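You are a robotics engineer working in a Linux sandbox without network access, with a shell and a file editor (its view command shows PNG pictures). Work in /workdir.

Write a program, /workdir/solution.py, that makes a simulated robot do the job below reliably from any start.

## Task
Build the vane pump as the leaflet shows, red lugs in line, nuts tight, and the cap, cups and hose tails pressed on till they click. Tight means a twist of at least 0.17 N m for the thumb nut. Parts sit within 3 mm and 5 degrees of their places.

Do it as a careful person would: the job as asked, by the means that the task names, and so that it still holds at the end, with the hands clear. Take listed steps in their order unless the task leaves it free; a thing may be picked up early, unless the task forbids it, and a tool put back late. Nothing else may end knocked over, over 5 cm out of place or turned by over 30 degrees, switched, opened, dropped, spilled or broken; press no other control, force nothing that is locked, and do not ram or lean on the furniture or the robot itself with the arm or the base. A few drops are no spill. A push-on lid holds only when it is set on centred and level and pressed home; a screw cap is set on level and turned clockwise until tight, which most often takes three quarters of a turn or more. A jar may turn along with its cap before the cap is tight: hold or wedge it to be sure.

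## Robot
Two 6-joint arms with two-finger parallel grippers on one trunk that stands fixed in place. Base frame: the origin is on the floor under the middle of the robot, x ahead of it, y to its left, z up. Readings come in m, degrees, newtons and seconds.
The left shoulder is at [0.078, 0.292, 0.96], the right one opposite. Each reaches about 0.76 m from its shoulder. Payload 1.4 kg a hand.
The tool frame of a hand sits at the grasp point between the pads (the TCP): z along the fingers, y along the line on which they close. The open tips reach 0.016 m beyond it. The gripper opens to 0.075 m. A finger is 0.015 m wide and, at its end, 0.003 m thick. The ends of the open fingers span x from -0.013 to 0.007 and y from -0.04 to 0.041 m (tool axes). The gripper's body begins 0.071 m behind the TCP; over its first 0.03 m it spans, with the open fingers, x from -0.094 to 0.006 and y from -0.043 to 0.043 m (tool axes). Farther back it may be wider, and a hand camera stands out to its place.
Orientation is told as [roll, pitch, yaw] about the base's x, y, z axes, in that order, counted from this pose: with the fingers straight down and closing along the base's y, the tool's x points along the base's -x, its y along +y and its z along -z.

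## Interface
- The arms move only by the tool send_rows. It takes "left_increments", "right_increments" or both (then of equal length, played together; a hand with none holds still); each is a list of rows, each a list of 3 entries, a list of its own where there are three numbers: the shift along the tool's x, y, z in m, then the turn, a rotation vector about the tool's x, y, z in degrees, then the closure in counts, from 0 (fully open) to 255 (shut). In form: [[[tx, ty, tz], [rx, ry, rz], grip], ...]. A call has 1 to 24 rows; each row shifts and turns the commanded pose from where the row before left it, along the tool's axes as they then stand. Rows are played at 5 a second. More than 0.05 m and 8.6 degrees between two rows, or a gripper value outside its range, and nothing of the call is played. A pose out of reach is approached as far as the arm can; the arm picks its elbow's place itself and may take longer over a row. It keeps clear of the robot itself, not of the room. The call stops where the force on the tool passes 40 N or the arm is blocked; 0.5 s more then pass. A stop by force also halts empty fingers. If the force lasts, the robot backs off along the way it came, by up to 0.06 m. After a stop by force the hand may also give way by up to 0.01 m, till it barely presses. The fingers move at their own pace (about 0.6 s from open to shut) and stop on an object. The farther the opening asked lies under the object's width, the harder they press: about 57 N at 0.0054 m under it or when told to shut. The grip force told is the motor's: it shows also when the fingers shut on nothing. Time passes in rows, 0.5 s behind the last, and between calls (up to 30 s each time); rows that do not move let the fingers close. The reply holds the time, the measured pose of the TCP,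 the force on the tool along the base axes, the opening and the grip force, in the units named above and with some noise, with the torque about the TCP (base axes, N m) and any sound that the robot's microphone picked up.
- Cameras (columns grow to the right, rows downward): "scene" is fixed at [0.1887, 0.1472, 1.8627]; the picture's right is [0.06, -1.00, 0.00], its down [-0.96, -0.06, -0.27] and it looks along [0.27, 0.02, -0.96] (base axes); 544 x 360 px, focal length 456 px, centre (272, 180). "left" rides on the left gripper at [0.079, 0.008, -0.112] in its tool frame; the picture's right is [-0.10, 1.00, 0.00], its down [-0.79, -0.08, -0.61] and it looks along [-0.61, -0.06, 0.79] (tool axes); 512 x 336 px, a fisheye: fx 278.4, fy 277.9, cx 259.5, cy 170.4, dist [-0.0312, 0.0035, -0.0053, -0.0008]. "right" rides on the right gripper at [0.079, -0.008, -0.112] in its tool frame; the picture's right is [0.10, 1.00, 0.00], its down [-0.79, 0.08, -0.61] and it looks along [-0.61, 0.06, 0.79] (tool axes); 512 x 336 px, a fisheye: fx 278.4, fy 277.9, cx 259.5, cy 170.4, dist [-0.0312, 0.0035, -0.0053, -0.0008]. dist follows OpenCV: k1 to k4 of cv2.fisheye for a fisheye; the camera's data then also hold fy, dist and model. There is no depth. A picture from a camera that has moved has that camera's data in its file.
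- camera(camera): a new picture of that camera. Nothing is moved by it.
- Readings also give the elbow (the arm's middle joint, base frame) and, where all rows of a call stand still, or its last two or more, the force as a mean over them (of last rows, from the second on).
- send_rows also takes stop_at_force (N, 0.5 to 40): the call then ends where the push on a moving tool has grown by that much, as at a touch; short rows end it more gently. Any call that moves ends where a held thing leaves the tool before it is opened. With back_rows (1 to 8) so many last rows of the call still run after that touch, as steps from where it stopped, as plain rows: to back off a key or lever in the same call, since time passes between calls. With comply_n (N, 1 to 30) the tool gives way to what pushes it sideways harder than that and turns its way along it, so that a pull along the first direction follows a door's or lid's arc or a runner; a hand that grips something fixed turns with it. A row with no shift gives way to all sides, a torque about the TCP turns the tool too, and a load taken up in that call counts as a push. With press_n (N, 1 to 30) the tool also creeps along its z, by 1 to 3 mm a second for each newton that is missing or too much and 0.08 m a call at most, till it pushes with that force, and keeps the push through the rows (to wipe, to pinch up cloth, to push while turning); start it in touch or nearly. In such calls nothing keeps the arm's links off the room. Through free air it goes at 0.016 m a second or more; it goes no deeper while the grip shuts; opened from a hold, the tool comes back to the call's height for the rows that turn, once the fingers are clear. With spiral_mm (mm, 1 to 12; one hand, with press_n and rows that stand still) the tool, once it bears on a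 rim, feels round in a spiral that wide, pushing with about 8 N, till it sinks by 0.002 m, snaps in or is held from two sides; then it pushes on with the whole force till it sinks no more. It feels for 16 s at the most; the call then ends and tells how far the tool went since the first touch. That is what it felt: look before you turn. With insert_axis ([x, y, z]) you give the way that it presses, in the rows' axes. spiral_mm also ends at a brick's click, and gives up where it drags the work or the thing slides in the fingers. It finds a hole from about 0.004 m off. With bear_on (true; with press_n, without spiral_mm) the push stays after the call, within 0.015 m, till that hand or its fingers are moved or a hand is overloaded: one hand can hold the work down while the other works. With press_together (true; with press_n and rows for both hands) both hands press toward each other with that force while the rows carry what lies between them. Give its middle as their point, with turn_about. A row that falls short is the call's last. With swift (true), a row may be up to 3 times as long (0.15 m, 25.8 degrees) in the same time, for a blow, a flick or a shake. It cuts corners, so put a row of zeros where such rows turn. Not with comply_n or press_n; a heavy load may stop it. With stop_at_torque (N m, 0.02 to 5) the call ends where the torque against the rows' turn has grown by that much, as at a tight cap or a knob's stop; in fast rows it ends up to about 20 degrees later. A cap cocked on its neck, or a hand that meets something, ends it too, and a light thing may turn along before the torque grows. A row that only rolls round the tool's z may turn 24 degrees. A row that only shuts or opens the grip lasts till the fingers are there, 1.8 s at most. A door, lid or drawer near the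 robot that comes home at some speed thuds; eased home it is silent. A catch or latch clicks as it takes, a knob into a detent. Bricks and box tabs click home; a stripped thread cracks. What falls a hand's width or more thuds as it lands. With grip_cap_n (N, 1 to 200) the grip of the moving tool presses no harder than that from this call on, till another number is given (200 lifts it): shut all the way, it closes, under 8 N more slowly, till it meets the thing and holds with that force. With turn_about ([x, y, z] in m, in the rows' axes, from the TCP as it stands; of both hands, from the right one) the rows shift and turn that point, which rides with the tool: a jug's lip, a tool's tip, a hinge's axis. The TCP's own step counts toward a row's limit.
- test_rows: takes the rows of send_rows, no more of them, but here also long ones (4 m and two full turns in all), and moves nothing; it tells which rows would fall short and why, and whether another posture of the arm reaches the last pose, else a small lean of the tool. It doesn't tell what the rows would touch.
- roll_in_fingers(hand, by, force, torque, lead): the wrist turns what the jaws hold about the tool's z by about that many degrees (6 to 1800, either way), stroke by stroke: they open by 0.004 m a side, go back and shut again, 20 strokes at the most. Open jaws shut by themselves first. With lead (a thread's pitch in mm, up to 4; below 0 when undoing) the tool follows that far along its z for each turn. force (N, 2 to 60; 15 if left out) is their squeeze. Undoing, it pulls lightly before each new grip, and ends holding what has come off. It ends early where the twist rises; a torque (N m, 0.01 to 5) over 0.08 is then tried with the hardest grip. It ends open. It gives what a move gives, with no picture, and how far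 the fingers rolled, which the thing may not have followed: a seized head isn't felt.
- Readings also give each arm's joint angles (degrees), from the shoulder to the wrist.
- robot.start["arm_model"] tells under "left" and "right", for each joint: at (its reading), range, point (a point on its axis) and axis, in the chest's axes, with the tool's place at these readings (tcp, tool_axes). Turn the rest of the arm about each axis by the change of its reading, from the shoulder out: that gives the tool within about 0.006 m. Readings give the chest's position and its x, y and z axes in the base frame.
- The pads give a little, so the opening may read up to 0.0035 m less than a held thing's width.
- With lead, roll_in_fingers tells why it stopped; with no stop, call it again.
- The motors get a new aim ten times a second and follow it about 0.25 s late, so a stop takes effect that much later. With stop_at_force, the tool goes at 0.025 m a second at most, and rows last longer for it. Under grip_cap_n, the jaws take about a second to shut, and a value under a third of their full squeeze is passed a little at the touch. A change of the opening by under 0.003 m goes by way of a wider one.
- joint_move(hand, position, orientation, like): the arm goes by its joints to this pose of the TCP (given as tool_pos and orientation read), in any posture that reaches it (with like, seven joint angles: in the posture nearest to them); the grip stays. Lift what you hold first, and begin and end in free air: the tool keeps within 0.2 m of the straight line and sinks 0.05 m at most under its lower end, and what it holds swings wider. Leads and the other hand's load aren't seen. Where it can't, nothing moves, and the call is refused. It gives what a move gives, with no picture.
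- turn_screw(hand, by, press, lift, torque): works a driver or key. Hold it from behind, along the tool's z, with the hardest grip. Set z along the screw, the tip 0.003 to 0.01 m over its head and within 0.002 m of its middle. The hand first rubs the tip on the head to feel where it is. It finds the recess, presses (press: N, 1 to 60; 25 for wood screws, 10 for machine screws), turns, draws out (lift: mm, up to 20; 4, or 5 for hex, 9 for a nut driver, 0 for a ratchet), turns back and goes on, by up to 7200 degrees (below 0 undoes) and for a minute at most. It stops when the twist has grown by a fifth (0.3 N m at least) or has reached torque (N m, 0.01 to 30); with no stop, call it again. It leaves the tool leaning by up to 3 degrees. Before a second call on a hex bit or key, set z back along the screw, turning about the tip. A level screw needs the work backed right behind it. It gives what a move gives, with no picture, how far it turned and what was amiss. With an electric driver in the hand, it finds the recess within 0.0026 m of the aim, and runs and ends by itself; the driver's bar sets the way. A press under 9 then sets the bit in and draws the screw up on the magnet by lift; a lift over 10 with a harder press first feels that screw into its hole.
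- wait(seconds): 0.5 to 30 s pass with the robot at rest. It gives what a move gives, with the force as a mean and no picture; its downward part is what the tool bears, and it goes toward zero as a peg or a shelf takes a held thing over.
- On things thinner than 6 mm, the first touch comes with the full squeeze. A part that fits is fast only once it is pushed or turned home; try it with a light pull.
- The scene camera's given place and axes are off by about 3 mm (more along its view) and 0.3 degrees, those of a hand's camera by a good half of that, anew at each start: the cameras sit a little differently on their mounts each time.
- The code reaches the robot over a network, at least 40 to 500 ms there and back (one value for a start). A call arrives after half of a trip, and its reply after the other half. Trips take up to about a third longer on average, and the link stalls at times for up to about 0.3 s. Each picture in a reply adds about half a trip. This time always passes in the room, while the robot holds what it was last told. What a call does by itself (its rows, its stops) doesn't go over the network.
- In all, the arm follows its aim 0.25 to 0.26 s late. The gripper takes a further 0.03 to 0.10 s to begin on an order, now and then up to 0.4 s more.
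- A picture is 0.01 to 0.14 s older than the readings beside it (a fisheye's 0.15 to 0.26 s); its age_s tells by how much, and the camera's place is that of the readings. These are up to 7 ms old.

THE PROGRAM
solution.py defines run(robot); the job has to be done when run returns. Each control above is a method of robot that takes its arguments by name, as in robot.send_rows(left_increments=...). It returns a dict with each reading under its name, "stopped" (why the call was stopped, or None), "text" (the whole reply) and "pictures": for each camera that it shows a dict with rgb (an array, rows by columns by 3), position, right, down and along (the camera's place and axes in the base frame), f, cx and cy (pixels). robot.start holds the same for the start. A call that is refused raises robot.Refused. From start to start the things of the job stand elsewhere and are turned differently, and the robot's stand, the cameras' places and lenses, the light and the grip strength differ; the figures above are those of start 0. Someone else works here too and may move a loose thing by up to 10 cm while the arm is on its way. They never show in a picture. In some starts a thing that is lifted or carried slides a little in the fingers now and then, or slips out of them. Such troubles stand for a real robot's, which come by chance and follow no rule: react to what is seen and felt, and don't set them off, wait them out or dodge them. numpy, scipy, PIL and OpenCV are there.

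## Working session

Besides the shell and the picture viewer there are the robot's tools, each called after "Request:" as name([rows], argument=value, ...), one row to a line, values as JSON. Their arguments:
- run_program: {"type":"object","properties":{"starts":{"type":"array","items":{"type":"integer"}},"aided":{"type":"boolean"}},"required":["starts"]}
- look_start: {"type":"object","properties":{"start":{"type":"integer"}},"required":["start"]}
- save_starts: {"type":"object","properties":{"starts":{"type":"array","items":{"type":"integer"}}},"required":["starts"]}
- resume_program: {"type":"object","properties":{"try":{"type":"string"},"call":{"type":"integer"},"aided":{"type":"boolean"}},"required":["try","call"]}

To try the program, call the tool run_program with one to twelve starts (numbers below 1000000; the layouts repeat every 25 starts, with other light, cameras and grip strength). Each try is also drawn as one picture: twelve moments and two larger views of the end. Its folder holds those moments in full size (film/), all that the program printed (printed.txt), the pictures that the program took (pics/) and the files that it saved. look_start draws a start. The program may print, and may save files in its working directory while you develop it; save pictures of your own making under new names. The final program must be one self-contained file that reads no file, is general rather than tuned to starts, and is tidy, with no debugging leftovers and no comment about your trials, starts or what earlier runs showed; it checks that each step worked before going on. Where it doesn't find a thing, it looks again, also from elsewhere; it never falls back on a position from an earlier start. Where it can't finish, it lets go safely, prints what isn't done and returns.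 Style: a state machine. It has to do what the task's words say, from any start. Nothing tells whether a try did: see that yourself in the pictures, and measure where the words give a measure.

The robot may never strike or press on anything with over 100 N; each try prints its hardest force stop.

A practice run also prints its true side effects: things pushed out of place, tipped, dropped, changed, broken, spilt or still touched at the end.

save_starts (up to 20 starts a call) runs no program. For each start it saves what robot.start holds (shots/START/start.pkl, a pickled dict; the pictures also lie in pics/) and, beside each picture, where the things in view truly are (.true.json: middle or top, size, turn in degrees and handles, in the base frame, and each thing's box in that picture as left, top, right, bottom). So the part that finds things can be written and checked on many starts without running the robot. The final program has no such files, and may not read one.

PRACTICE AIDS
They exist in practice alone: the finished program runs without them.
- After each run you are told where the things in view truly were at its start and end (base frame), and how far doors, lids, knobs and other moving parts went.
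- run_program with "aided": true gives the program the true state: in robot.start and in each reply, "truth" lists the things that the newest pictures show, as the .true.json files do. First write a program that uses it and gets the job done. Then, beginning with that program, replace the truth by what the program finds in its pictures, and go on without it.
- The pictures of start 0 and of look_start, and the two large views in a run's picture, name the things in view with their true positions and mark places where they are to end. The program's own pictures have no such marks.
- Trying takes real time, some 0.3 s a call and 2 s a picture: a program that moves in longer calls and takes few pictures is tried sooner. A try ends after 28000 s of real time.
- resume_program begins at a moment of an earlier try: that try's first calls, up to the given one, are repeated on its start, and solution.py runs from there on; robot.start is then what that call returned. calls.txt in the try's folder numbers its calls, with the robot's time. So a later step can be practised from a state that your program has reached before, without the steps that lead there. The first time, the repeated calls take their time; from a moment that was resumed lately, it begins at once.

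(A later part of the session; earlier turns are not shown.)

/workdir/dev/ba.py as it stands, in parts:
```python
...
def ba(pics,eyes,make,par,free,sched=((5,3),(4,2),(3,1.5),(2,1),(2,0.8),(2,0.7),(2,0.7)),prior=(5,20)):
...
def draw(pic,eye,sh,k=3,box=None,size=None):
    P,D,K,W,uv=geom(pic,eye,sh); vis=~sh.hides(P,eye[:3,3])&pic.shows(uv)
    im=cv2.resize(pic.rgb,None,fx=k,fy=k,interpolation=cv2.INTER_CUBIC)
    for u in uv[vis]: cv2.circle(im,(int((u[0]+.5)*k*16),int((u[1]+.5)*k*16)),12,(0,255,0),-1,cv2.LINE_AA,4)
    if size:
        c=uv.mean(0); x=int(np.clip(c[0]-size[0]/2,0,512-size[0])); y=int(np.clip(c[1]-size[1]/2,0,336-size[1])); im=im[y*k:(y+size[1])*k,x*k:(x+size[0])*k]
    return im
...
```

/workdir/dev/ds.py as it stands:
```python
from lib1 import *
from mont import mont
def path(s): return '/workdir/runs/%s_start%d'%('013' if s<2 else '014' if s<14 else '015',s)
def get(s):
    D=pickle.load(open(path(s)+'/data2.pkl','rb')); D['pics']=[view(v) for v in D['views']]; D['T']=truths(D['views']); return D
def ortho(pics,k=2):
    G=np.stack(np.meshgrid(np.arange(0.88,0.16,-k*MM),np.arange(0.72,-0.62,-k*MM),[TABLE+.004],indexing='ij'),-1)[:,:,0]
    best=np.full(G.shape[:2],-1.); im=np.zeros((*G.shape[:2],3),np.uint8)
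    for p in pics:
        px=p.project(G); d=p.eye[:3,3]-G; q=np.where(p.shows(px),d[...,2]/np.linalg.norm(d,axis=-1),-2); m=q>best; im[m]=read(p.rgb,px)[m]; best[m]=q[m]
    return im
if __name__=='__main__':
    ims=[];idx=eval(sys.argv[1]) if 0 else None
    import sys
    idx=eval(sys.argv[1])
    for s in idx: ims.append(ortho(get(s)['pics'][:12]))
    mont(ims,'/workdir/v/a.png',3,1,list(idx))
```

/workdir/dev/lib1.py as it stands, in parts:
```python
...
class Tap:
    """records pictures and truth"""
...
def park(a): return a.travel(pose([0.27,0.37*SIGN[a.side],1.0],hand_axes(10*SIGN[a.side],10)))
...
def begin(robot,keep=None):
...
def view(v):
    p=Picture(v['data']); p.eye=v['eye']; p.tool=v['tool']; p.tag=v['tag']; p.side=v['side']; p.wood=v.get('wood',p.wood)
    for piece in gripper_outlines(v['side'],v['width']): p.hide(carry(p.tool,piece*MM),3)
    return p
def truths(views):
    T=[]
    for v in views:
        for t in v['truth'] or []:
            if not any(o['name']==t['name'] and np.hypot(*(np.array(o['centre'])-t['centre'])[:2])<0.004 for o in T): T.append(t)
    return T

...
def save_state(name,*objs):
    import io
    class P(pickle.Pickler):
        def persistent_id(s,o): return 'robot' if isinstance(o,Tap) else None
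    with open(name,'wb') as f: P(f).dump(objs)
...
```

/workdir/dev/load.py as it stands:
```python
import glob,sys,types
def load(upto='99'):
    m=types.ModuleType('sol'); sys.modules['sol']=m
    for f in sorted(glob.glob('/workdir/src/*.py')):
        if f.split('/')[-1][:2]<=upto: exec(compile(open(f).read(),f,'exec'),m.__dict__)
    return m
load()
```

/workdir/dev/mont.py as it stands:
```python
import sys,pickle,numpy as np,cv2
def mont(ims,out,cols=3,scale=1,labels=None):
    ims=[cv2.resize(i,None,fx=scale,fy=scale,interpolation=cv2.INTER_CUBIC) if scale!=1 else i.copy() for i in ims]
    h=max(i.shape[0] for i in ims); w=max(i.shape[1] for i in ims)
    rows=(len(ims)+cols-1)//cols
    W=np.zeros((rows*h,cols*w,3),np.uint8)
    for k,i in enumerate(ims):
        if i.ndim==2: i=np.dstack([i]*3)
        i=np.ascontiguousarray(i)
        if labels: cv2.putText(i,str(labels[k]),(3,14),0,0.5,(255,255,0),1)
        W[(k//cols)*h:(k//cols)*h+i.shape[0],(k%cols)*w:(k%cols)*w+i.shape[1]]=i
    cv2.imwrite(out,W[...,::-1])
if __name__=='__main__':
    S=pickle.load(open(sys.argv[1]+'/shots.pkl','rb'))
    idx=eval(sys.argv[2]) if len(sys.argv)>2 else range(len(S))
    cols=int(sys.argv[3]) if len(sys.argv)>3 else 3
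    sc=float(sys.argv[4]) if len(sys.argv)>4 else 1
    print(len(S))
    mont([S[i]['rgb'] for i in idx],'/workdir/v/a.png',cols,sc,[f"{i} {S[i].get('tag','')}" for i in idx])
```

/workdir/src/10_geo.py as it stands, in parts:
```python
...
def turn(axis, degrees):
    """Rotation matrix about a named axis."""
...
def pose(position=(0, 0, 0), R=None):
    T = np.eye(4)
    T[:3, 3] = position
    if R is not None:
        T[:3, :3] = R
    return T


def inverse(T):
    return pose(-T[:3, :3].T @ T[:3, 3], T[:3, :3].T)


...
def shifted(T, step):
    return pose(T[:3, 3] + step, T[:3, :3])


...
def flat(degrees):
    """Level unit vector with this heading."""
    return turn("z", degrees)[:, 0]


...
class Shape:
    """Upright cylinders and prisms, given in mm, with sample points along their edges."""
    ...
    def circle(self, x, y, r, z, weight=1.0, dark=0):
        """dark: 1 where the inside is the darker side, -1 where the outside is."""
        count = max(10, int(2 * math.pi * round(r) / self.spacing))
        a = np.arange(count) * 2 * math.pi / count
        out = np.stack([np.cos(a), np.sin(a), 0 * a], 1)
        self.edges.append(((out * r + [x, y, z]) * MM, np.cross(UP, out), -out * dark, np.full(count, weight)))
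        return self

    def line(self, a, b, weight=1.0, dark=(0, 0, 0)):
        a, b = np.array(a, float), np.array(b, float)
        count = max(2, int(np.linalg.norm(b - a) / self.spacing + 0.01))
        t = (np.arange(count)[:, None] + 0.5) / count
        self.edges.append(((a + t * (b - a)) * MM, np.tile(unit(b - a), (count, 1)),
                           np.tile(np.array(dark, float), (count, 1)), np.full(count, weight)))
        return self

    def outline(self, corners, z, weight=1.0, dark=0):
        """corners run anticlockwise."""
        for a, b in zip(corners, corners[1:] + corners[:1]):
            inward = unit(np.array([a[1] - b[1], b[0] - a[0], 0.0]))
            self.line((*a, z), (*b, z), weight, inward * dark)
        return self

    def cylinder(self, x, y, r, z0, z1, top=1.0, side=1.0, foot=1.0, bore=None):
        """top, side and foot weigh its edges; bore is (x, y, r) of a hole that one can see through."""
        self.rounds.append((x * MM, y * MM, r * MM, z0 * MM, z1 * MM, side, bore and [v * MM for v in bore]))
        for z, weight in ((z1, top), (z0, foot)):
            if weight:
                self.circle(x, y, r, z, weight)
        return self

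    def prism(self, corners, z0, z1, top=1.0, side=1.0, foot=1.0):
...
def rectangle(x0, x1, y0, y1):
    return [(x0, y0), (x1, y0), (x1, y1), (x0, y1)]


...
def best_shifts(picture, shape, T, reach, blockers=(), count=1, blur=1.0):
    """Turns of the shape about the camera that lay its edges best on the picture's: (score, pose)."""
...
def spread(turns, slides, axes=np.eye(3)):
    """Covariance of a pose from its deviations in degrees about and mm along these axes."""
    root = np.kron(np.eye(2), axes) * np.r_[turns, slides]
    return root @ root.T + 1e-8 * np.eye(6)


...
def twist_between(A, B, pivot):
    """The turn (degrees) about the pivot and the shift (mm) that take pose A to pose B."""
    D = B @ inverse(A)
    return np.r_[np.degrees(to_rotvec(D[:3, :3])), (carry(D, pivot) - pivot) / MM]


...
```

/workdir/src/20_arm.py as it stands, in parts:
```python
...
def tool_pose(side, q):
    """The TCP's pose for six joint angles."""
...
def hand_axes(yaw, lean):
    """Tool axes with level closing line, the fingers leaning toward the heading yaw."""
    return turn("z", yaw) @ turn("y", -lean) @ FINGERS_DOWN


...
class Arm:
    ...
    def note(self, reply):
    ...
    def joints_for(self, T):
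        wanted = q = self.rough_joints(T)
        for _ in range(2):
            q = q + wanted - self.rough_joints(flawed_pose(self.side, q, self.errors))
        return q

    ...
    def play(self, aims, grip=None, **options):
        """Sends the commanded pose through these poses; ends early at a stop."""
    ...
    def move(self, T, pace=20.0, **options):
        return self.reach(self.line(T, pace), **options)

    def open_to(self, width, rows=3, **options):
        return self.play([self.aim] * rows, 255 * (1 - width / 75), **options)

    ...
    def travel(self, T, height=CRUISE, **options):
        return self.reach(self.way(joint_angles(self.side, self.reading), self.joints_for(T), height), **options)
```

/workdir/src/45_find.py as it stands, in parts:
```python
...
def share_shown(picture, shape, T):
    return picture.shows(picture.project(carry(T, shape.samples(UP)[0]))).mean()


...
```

View /workdir/v/a.png

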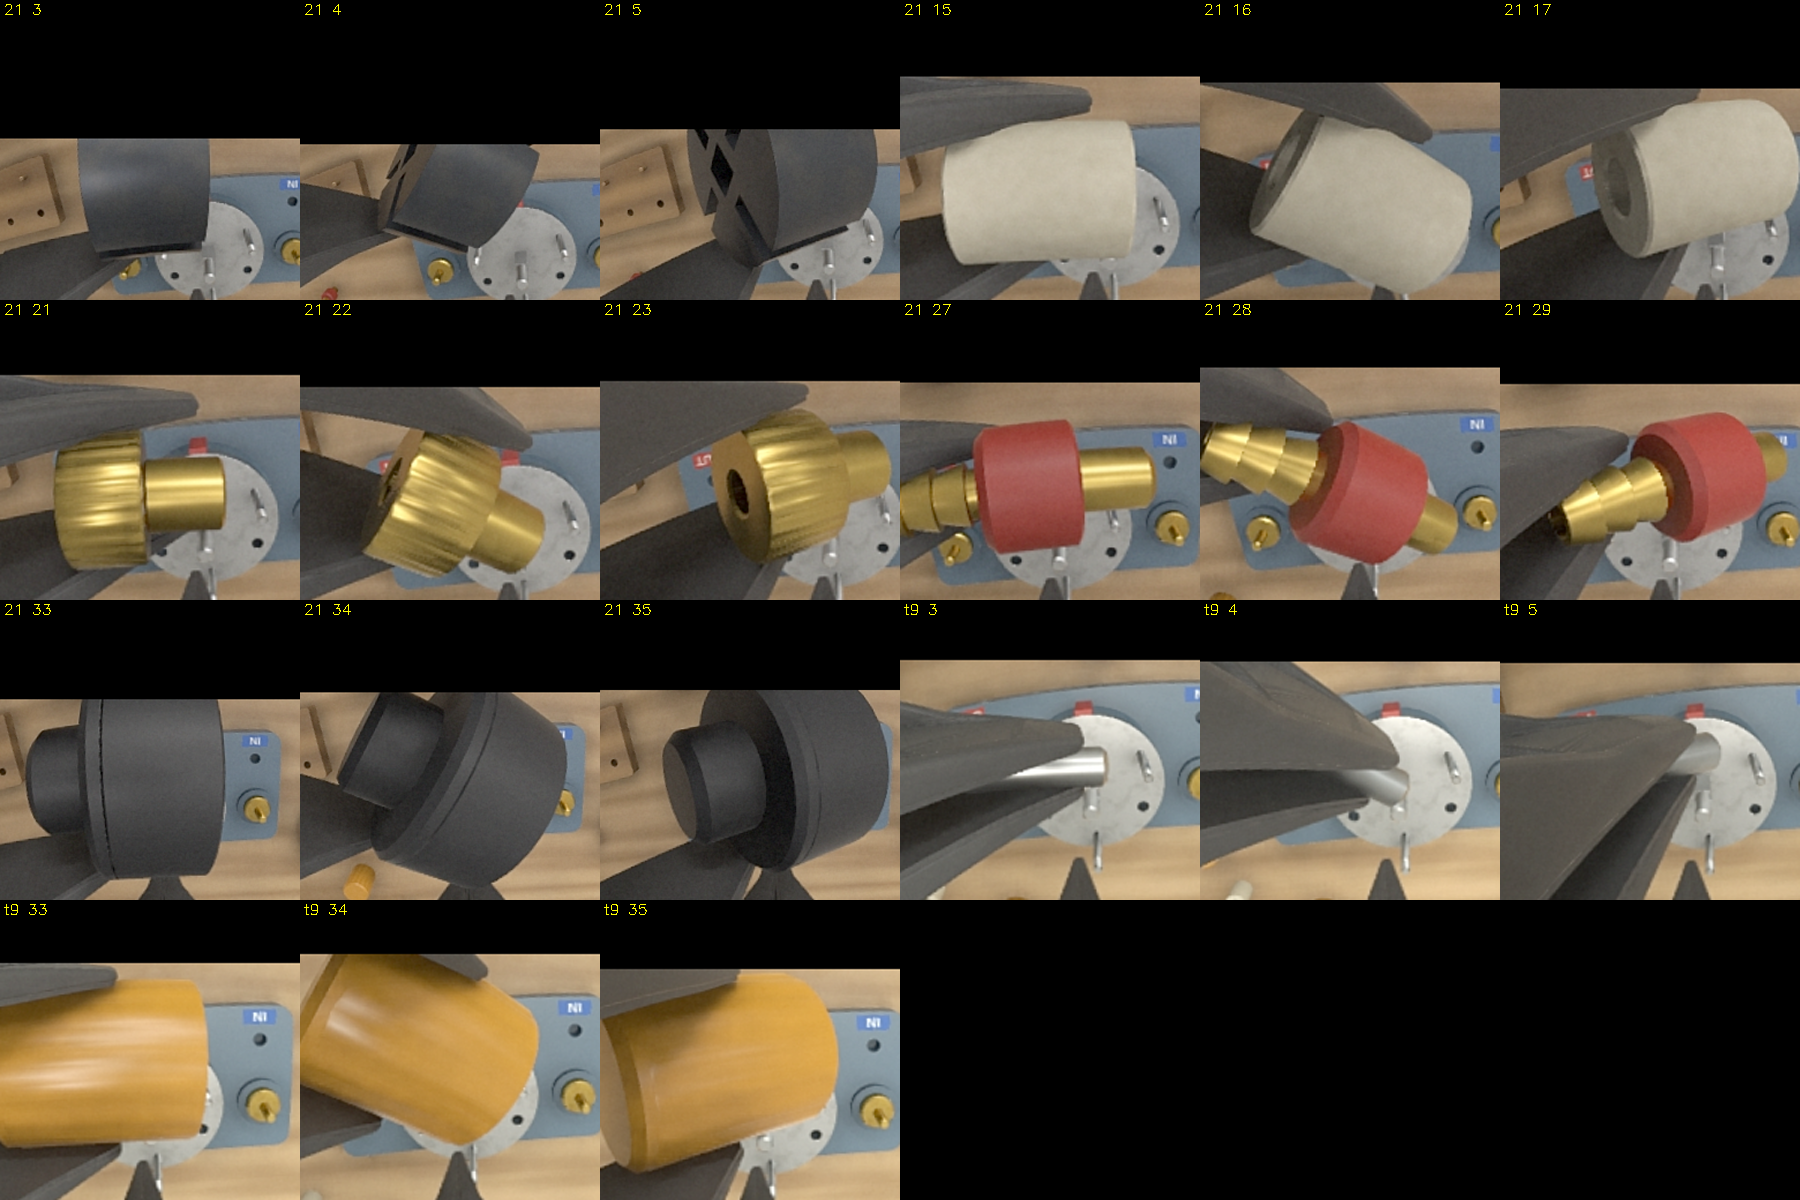

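```bash
cd /workdir/dev; cat > ba_parts.py <<'E'
from ba import *
from ds import *
def lathe(steps,bore=0):
    s=Shape(1.5)
    for r,z0,z1 in steps: s.cylinder(0,0,r,z0,z1)
    return s.circle(0,0,bore,steps[-1][2],dark=1) if bore else s
def plate(g):
    s=Shape(2).cylinder(0,0,50,0,g['t']).cylinder(g['x'],0,g['br'],g['t'],g['h']).circle(g['x'],0,g['pr'],g['h']).circle(g['x'],0,g['hr'],g['pz'])
    for a in (0,120,240): s.circle(*(flat(a)[:2]*g['Rs']),g['sr'],g['t'],dark=1)
    return s.prism(rectangle(g['lug'],-49.5,-g['lw'],g['lw']),0,g['lz'])
def rotor(g):
    s=Shape(1.5).cylinder(0,0,g['r'],0,30).outline(rectangle(-g['q'],g['q'],-g['q'],g['q']),30,dark=1)
    for a in range(0,360,90):
        R=turn('z',a); w=g['w']
        for A,B,d in (((g['i'],w),(28,w),(0,-1,0)),((g['i'],-w),(28,-w),(0,1,0)),((g['i'],-w),(g['i'],w),(1,0,0))): s.line(R@[*A,30],R@[*B,30],1,R@d)
    return s
M={'thumb nut':(lambda g:lathe([(g['r0'],0,g['z']),(g['r1'],g['z'],24)],g['b']),dict(r0=6,z=12,r1=11,b=3.3)),
'hose tail':(lambda g:lathe([(g['r0'],0,g['z0']),(g['r1'],g['z0'],g['z1']),(g['r2'],g['z1'],43)]),dict(r0=4.8,z0=12,r1=10,z1=26,r2=4.3)),
'felt filter':(lambda g:lathe([(g['r'],0,26)],g['b']),dict(r=11,b=4.4)),
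'bearing cap':(lambda g:lathe([(22.5,0,g['z']),(g['r1'],g['z'],g['h'])]),dict(z=22,r1=11,h=35)),
'filter cup':(lambda g:lathe([(17.5,0,g['h'])]),dict(h=40)),
'ball bearing':(lambda g:lathe([(15,0,g['h'])],g['b']).circle(0,0,g['a'],g['h']).circle(0,0,g['c'],g['h']),dict(h=9,b=5,a=12.3,c=7.6)),
'end plate':(plate,dict(t=8,x=-3.5,br=20,h=20,pr=15.3,hr=6,pz=11,Rs=41.5,sr=3.4,lug=-55.5,lw=5.8,lz=8)),
'slotted rotor':(rotor,dict(r=28.5,q=5.5,w=3,i=11))}
out=[]
for name in sys.argv[1:]:
    make,par=M[name]; sh=make(par); pics=[];eyes=[]
    for run in ('018_start21','018_start9'):
        D=pickle.load(open(f'/workdir/runs/{run}/data.pkl','rb'))
        for i,P,G in D['X']:
            v=D['views'][i]
            if name in v['tag'] and name not in('ball bearing','slotted rotor') and not (name=='thumb nut' and run[-1]=='9'):
                p=view(v); fs=[Fit(p,sh,P@G,spread([4]*3,[8]*3),None,T,reach=8) for _,T in best_shifts(p,sh,P@G,70,count=8,blur=2)]
                fs=[Fit(p,sh,f.pose,spread([4]*3,[8]*3),reach=8) for f in fs]; f=max(fs,key=lambda f:f.support*f.seen)
                if f.support>0.35: pics.append(p); eyes.append(inverse(f.pose)@p.eye)
    n0=len(pics)
    for s in (21,9,24,5,0,18,23,2):
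        D=get(s)
        for t in D['T']:
            if name not in t['name'] or t['tilt']: continue
            T=pose([*t['centre'][:2],t['foot_top_z'][0]],turn('z',t['yaw']+90))
            for p in D['pics']:
                if math.dist(p.eye[:3,3],T[:3,3])<(0.34 if 'plate' in name else 0.28) and share_shown(p,sh,T)>0.97:
                    f=Fit(p,sh,T,spread([.3,.3,2],[6,6,1]),None,best_shifts(p,sh,T,8)[0][1])
                    if f.support>0.5: pics.append(p); eyes.append(inverse(f.pose)@p.eye)
    print(name,n0,len(pics)); par,eyes=ba(pics,eyes,make,par,list(par),sched=((4,2),(3,1.5),(2,1),(2,.8),(2,.7),(2,.7),(2,.7)),prior=(1,3))
    k=np.argsort([np.linalg.norm(e[:3,3]) for e in eyes]); k=k[[0,1,max(2,n0),max(2,n0)+1]] if len(k)>max(2,n0)+1 else k[:4]
    for i in k:
        w=int(min(300,278*(0.13 if 'plate' in name else 0.08 if name in('slotted rotor','bearing cap','filter cup') else .055)/np.linalg.norm(eyes[i][:3,3])))
        out.append(cv2.resize(draw(pics[i],eyes[i],make(par),4,size=(w,w)),(240,240),interpolation=cv2.INTER_AREA))
mont(out,'/workdir/v/a.png',8)
E
OMP_NUM_THREADS=1 python3 ba_parts.py "thumb nut" "hose tail" "felt filter" "bearing cap" "filter cup" "ball bearing" "end plate" "slotted rotor" | grep -v "^rms\|^ 0"
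```

```text
thumb nut 3 5
r0=5.76(0.06) z=12.22(0.06) r1=10.86(0.05) b=3.10(0.08)
hose tail 2 5
r0=4.84(0.06) z0=11.76(0.09) r1=10.10(0.04) z1=25.76(0.08) r2=4.43(0.04)
felt filter 6 7
r=11.07(0.04) b=4.42(0.09)
bearing cap 5 5
z=21.82(0.06) r1=11.04(0.03) h=34.81(0.07)
filter cup 3 3
h=39.83(0.08)
ball bearing 0 0
h=9.00(3.00) b=5.00(3.00) a=12.30(3.00) c=7.60(3.00)
end plate 0 5
t=7.76(0.17) x=-3.54(0.05) br=18.62(0.04) h=19.43(0.18) pr=15.75(0.05) hr=6.00(3.00) pz=11.00(3.00) Rs=41.58(0.08) sr=3.16(0.05) lug=-55.74(0.12) lw=5.90(0.10) lz=7.25(0.30)
slotted rotor 0 0
r=28.50(3.00) q=5.50(3.00) w=3.00(3.00) i=11.00(3.00)
```

View /workdir/v/a.png

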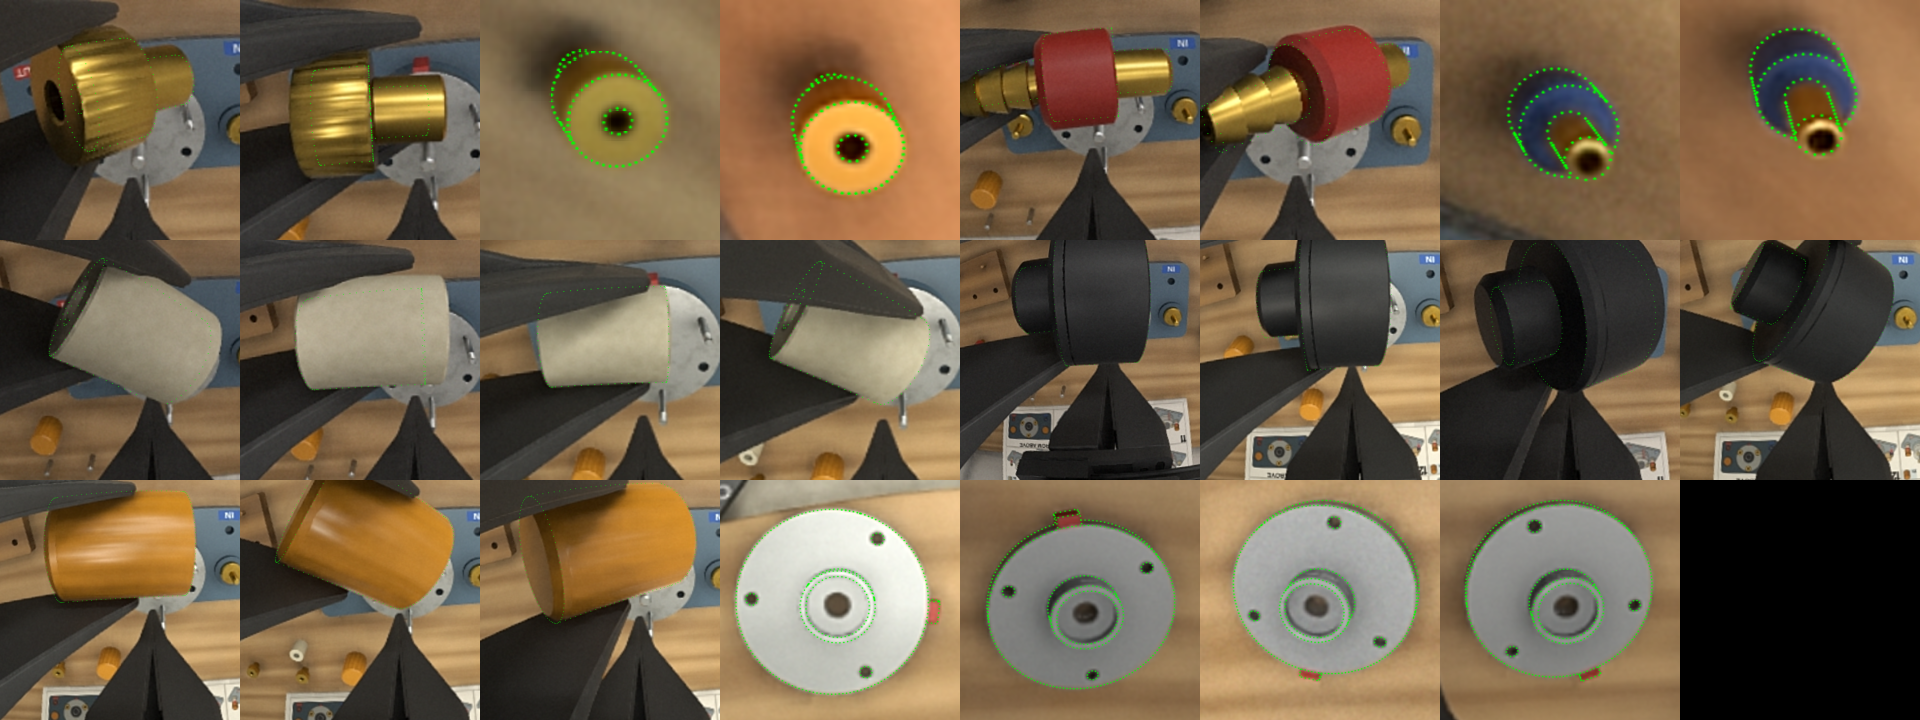

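```bash
cd /workdir
cat > solution.py <<'E'
import sys,os; sys.path.insert(0,'/workdir/dev')
from lib1 import *
@logged
def run(robot):
    r=Tap(robot); TT=[]
    def keep(p,tag): TT.append(dict(truth=r.last.get('truth')))
    arms,C,pics=begin(r,keep); T=truths(TT); left,right=arms
    save_state('state.pkl',arms,C,T); print('saved at',r.n)
    a=right
    for G in (pose([0.50,-0.05,0.88],hand_axes(25,28)),pose([0.30,-0.2,0.84],hand_axes(20,5))):
        qG=a.joints_for(G)
        def show(tag): print(tag,'t %.1f'%a.reply['time'],a.joints-qG,twist_between(G,a.pose,G[:3,3])[3:])
        def watch(tag,n=3):
            show(tag)
            for k in range(n): a.note(r.wait(seconds=0.5 if k<2 else 4)); show('    ')
        a.travel(shifted(G,UP*0.04)); a.move(G,10); watch('pace10',4)
        for pace in (3,3,1.5):
            a.move(shifted(G,UP*0.015),rest=0); a.move(G,pace); watch('pace%g'%pace)
        for amp in (1.5,1.5,1.0):
            a.move(shifted(G,np.random.randn(3)*0.005),rest=0)
            a.play([tool_pose('right',qG+Arm.LAG*amp*(1-k/10)*(-1)**k*np.array([1,1,-1,1,1,1])) for k in range(10)]+[tool_pose('right',qG)]); watch('dither%g'%amp,2)
        a.move(shifted(G,UP*0.015)); a.move(G,3); show('before close'); a.open_to(40,1); show('open'); a.open_to(0,1,grip_cap_n=30); show('closed')
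    park(a)
E
```

```text
(no output)
```

Request:
run_program(starts=[21], aided=true)

```text
start 21: the program ran to its end; ended at 224 s after 118 calls; force stops 0; side effects: none; picture: runs/019_start21/film.png
truly, at the start (base frame, m): slotted rotor middle [0.302, -0.022, 0.755], turned -81.0 degrees; cylinder ring middle [0.504, 0.246, 0.755], turned 70.0 degrees; end plate middle [0.471, 0.421, 0.75], turned 111.0 degrees; carbon vane middle [0.306, 0.421, 0.763], turned -2.0 degrees; carbon vane middle [0.305, 0.389, 0.763], turned -2.0 degrees; carbon vane middle [0.303, 0.357, 0.763], turned -2.0 degrees; carbon vane middle [0.302, 0.325, 0.763], turned -2.0 degrees; ball bearing middle [0.25, -0.294, 0.744], turned 21.0 degrees; felt filter middle [0.251, -0.128, 0.753], turned 59.0 degrees; felt filter middle [0.309, -0.38, 0.753], turned -70.0 degrees; thumb nut middle [0.262, -0.209, 0.752], turned 109.0 degrees; thumb nut middle [0.596, -0.365, 0.752], turned 136.0 degrees; thumb nut middle [0.611, -0.287, 0.752], turned -83.0 degrees; blue hose tail middle [0.594, 0.037, 0.761], turned 133.0 degrees; red hose tail middle [0.481, -0.206, 0.761], turned 29.0 degrees; bearing cap middle [0.298, 0.094, 0.757], turned -43.0 degrees
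truly, at the end (base frame, m): slotted rotor middle [0.302, -0.022, 0.755], turned -81.0 degrees; cylinder ring middle [0.504, 0.246, 0.755], turned 70.0 degrees; end plate middle [0.471, 0.421, 0.75], turned 111.0 degrees; carbon vane middle [0.306, 0.421, 0.763], turned -2.0 degrees; carbon vane middle [0.305, 0.389, 0.763], turned -2.0 degrees; carbon vane middle [0.303, 0.357, 0.763], turned -2.0 degrees; carbon vane middle [0.302, 0.325, 0.763], turned -2.0 degrees; dowel pin middle [0.62, -0.138, 0.754], turned -70.0 degrees; dowel pin middle [0.615, -0.071, 0.754], turned -143.0 degrees; ball bearing middle [0.25, -0.294, 0.744], turned 21.0 degrees; felt filter middle [0.251, -0.128, 0.753], turned 59.0 degrees; felt filter middle [0.309, -0.38, 0.753], turned -70.0 degrees; thumb nut middle [0.262, -0.209, 0.752], turned 109.0 degrees; thumb nut middle [0.596, -0.365, 0.752], turned 136.0 degrees; thumb nut middle [0.611, -0.287, 0.752], turned -83.0 degrees; blue hose tail middle [0.594, 0.037, 0.761], turned 133.0 degrees
```

```bash
cd /workdir/runs; ls | tail -1; grep -v "cal " 019_start21/log.txt
```

```text
019_start21
pump [450.71  44.86  -0.05]
saved at 43
pace10 t 81.8 [-0.01 -0.11  0.32  0.14  0.17  0.18] [-1.51 -1.31 -0.96]
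     t 83.0 [-0.   -0.14  0.36  0.13  0.17  0.19] [-1.61 -1.31 -0.96]
     t 84.1 [-0.   -0.13  0.37  0.11  0.17  0.19] [-1.61 -1.31 -1.06]
     t 88.8 [ 0.05 -0.06  0.37  0.16  0.28  0.24] [-1.9  -1.3  -1.68]
     t 93.5 [ 0.04 -0.08  0.47  0.07  0.28  0.24] [-2.   -1.4  -1.97]
pace3 t 96.2 [ 0.02  0.19 -0.36  0.5  -0.04 -0.06] [-0.64 -0.02 -0.29]
     t 97.4 [ 0.02  0.2  -0.35  0.48 -0.04 -0.06] [-0.64 -0.02 -0.39]
     t 98.6 [ 0.03  0.18 -0.28  0.43 -0.04 -0.06] [-0.73 -0.02 -0.59]
     t 103.2 [ 0.03  0.28 -0.37  0.52 -0.05 -0.05] [-0.83 -0.01 -1.01]
pace3 t 105.8 [ 0.05 -0.31  0.31  0.12 -0.11 -0.05] [-1.74 -0.11  0.77]
     t 107.0 [ 0.09 -0.32  0.33  0.12  0.   -0.01] [-1.84 -0.11  0.77]
     t 108.2 [ 0.09 -0.32  0.33  0.12  0.   -0.01] [-1.84 -0.11  0.77]
     t 112.8 [ 0.09 -0.35  0.4   0.08  0.   -0.01] [-1.94 -0.21  0.67]
pace1.5 t 116.6 [ 0.01 -0.32  0.2   0.16  0.02  0.01] [-1.05 -0.52  1.48]
     t 117.8 [ 0.05 -0.33  0.22  0.17  0.14  0.04] [-1.15 -0.51  1.48]
     t 118.9 [ 0.05 -0.33  0.23  0.15  0.14  0.04] [-1.15 -0.51  1.38]
     t 123.6 [ 0.05 -0.37  0.37  0.05  0.14  0.05] [-1.35 -0.61  1.09]
dither1.5 t 127.4 [ 0.02  0.1   0.22  0.02 -0.05 -0.07] [-1.21 -0.41 -2.07]
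     t 128.5 [ 0.01  0.08  0.24  0.01 -0.05 -0.08] [-1.21 -0.51 -2.06]
     t 129.7 [ 0.01  0.08  0.24  0.01 -0.05 -0.08] [-1.21 -0.51 -2.06]
dither1.5 t 133.4 [-0.08  0.75 -0.26  0.35  0.01 -0.05] [-0.66 -1.32 -5.47]
     t 134.6 [-0.09  0.72 -0.17  0.28  0.   -0.05] [-0.76 -1.42 -5.66]
     t 135.8 [-0.09  0.72 -0.17  0.28  0.   -0.05] [-0.76 -1.42 -5.66]
dither1 t 139.7 [ 0.02  0.62  0.03  0.18 -0.01  0.14] [-1.66 -0.6  -5.76]
     t 140.8 [ 0.02  0.62  0.02  0.2  -0.01  0.14] [-1.66 -0.6  -5.66]
     t 142.0 [ 0.01  0.64 -0.02  0.22 -0.01  0.13] [-1.56 -0.6  -5.66]
before close t 145.1 [-0.06 -0.21  0.49 -0.04  0.07 -0.05] [-1.3  -1.62 -0.83]
open t 146.4 [-0.05 -0.2   0.47 -0.03  0.08 -0.04] [-1.31 -1.52 -0.83]
closed t 148.4 [-0.06 -0.2   0.44 -0.    0.07 -0.05] [-1.21 -1.62 -0.74]
pace10 t 153.6 [ 0.05 -0.01  0.19  0.5   0.12 -0.02] [-3.03 -1.35 -0.36]
     t 154.7 [ 0.04 -0.02  0.23  0.47  0.12 -0.03] [-3.13 -1.45 -0.46]
     t 155.9 [ 0.05 -0.04  0.25  0.47  0.12 -0.02] [-3.23 -1.45 -0.46]
     t 160.6 [ 0.06 -0.05  0.32  0.41  0.12 -0.01] [-3.42 -1.45 -0.66]
     t 165.2 [0.07 0.04 0.3  0.44 0.12 0.  ] [-3.62 -1.45 -0.98]
pace3 t 168.2 [-0.    0.3   0.25 -0.18 -0.06  0.23] [-1.51 -0.25 -2.19]
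     t 169.4 [ 0.    0.28  0.27 -0.18 -0.06  0.23] [-1.61 -0.25 -2.19]
     t 170.7 [ 0.01  0.37  0.21 -0.1  -0.06  0.24] [-1.71 -0.25 -2.31]
     t 175.3 [ 0.    0.35  0.29 -0.16 -0.06  0.23] [-1.9  -0.35 -2.51]
pace3 t 178.3 [ 0.06  0.11  0.53 -0.36  0.05  0.19] [-2.09 -0.54 -2.36]
     t 179.5 [ 0.06  0.21  0.44 -0.28  0.04  0.18] [-2.09 -0.54 -2.49]
     t 180.6 [ 0.04  0.19  0.48 -0.28  0.04  0.17] [-2.19 -0.64 -2.49]
     t 185.3 [ 0.04  0.17  0.55 -0.34  0.04  0.17] [-2.38 -0.74 -2.69]
pace1.5 t 189.3 [ 0.04 -0.05  0.3   0.03  0.04 -0.13] [-1.82 -0.75 -0.77]
     t 190.4 [ 0.03  0.03  0.25  0.1   0.03 -0.14] [-1.92 -0.85 -0.89]
     t 191.6 [ 0.03  0.03  0.25  0.1   0.03 -0.14] [-1.92 -0.85 -0.89]
     t 196.2 [ 0.03 -0.01  0.35  0.04  0.03 -0.14] [-2.21 -0.95 -1.09]
dither1.5 t 200.0 [-0.16 -0.05  0.19 -0.06 -0.05 -0.14] [-0.53 -0.99 -0.42]
     t 201.1 [-0.16 -0.05  0.19 -0.06 -0.05 -0.14] [-0.53 -0.99 -0.42]
     t 202.3 [-0.17 -0.03  0.16 -0.06 -0.05 -0.14] [-0.43 -0.99 -0.42]
dither1.5 t 206.1 [-0.02  0.06  0.09  0.13 -0.06 -0.09] [-1.14 -0.46 -0.47]
     t 207.3 [-0.02  0.06  0.09  0.13 -0.06 -0.09] [-1.14 -0.46 -0.47]
     t 208.5 [-0.01  0.08  0.05  0.14 -0.06 -0.08] [-1.04 -0.36 -0.47]
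dither1 t 212.3 [-0.05 -0.01  0.42 -0.13  0.05  0.08] [-1.91 -1.06 -1.37]
     t 213.5 [-0.05  0.    0.4  -0.12  0.04  0.08] [-1.81 -1.06 -1.37]
     t 214.7 [-0.04  0.01  0.39 -0.12  0.05  0.09] [-1.81 -0.96 -1.37]
before close t 217.6 [-0.03  0.11  0.72 -0.45 -0.06 -0.1 ] [-2.76 -1.15 -2.98]
open t 218.9 [-0.01  0.19  0.82 -0.43 -0.07 -0.08] [-3.64 -1.35 -3.63]
closed t 220.8 [ 0.21  0.45  0.99 -0.85  0.23  0.34] [-3.72 -0.89 -5.52]
real 92.78395676612854
```

```bash
cd /workdir; ls; ls src dev; wc -l src/*.py dev/*.py
```

```text
dev
pics
runs
shots
solution.py
src
start0
truths.py
v
dev:
E.pkl
__pycache__
ba.py
ba0.py
ba_base.py
ba_base2.py
ba_base3.py
ba_base4.py
ba_parts.py
ba_ring.py
basepos.py
cal.pkl
cal2.py
cal3.py
cal4.py
cal5.py
cal6.py
calan.py
calobs.pkl
col0.py
crops.py
ds.py
fing.pkl
fing.py
fr.py
fr2.py
fr3.py
kin0.py
lag1.py
lib0.py
lib1.py
load.py
m2.py
mont.py
t1.py
t2.py
t3.py
t4.py
t5.py
t6.py
t7.py
t8.py
views.pkl
zoom.py

src:
00_head.py
10_geo.py
20_arm.py
30_parts.py
40_cal.py
45_find.py
    15 src/00_head.py
   370 src/10_geo.py
   264 src/20_arm.py
    27 src/30_parts.py
    96 src/40_cal.py
    63 src/45_find.py
    65 dev/ba.py
    29 dev/ba0.py
    33 dev/ba_base.py
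    48 dev/ba_base2.py
    27 dev/ba_base3.py
    27 dev/ba_base4.py
    51 dev/ba_parts.py
    26 dev/ba_ring.py
    24 dev/basepos.py
    22 dev/cal2.py
    23 dev/cal3.py
    33 dev/cal4.py
    46 dev/cal5.py
    52 dev/cal6.py
    37 dev/calan.py
    18 dev/col0.py
     7 dev/crops.py
    17 dev/ds.py
    70 dev/fing.py
     8 dev/fr.py
     7 dev/fr2.py
    13 dev/fr3.py
    44 dev/kin0.py
    22 dev/lag1.py
    52 dev/lib0.py
    88 dev/lib1.py
     7 dev/load.py
     5 dev/m2.py
    19 dev/mont.py
     9 dev/t1.py
    19 dev/t2.py
    21 dev/t3.py
    11 dev/t4.py
    12 dev/t5.py
    16 dev/t6.py
    20 dev/t7.py
    11 dev/t8.py
     8 dev/zoom.py
  1882 total
```

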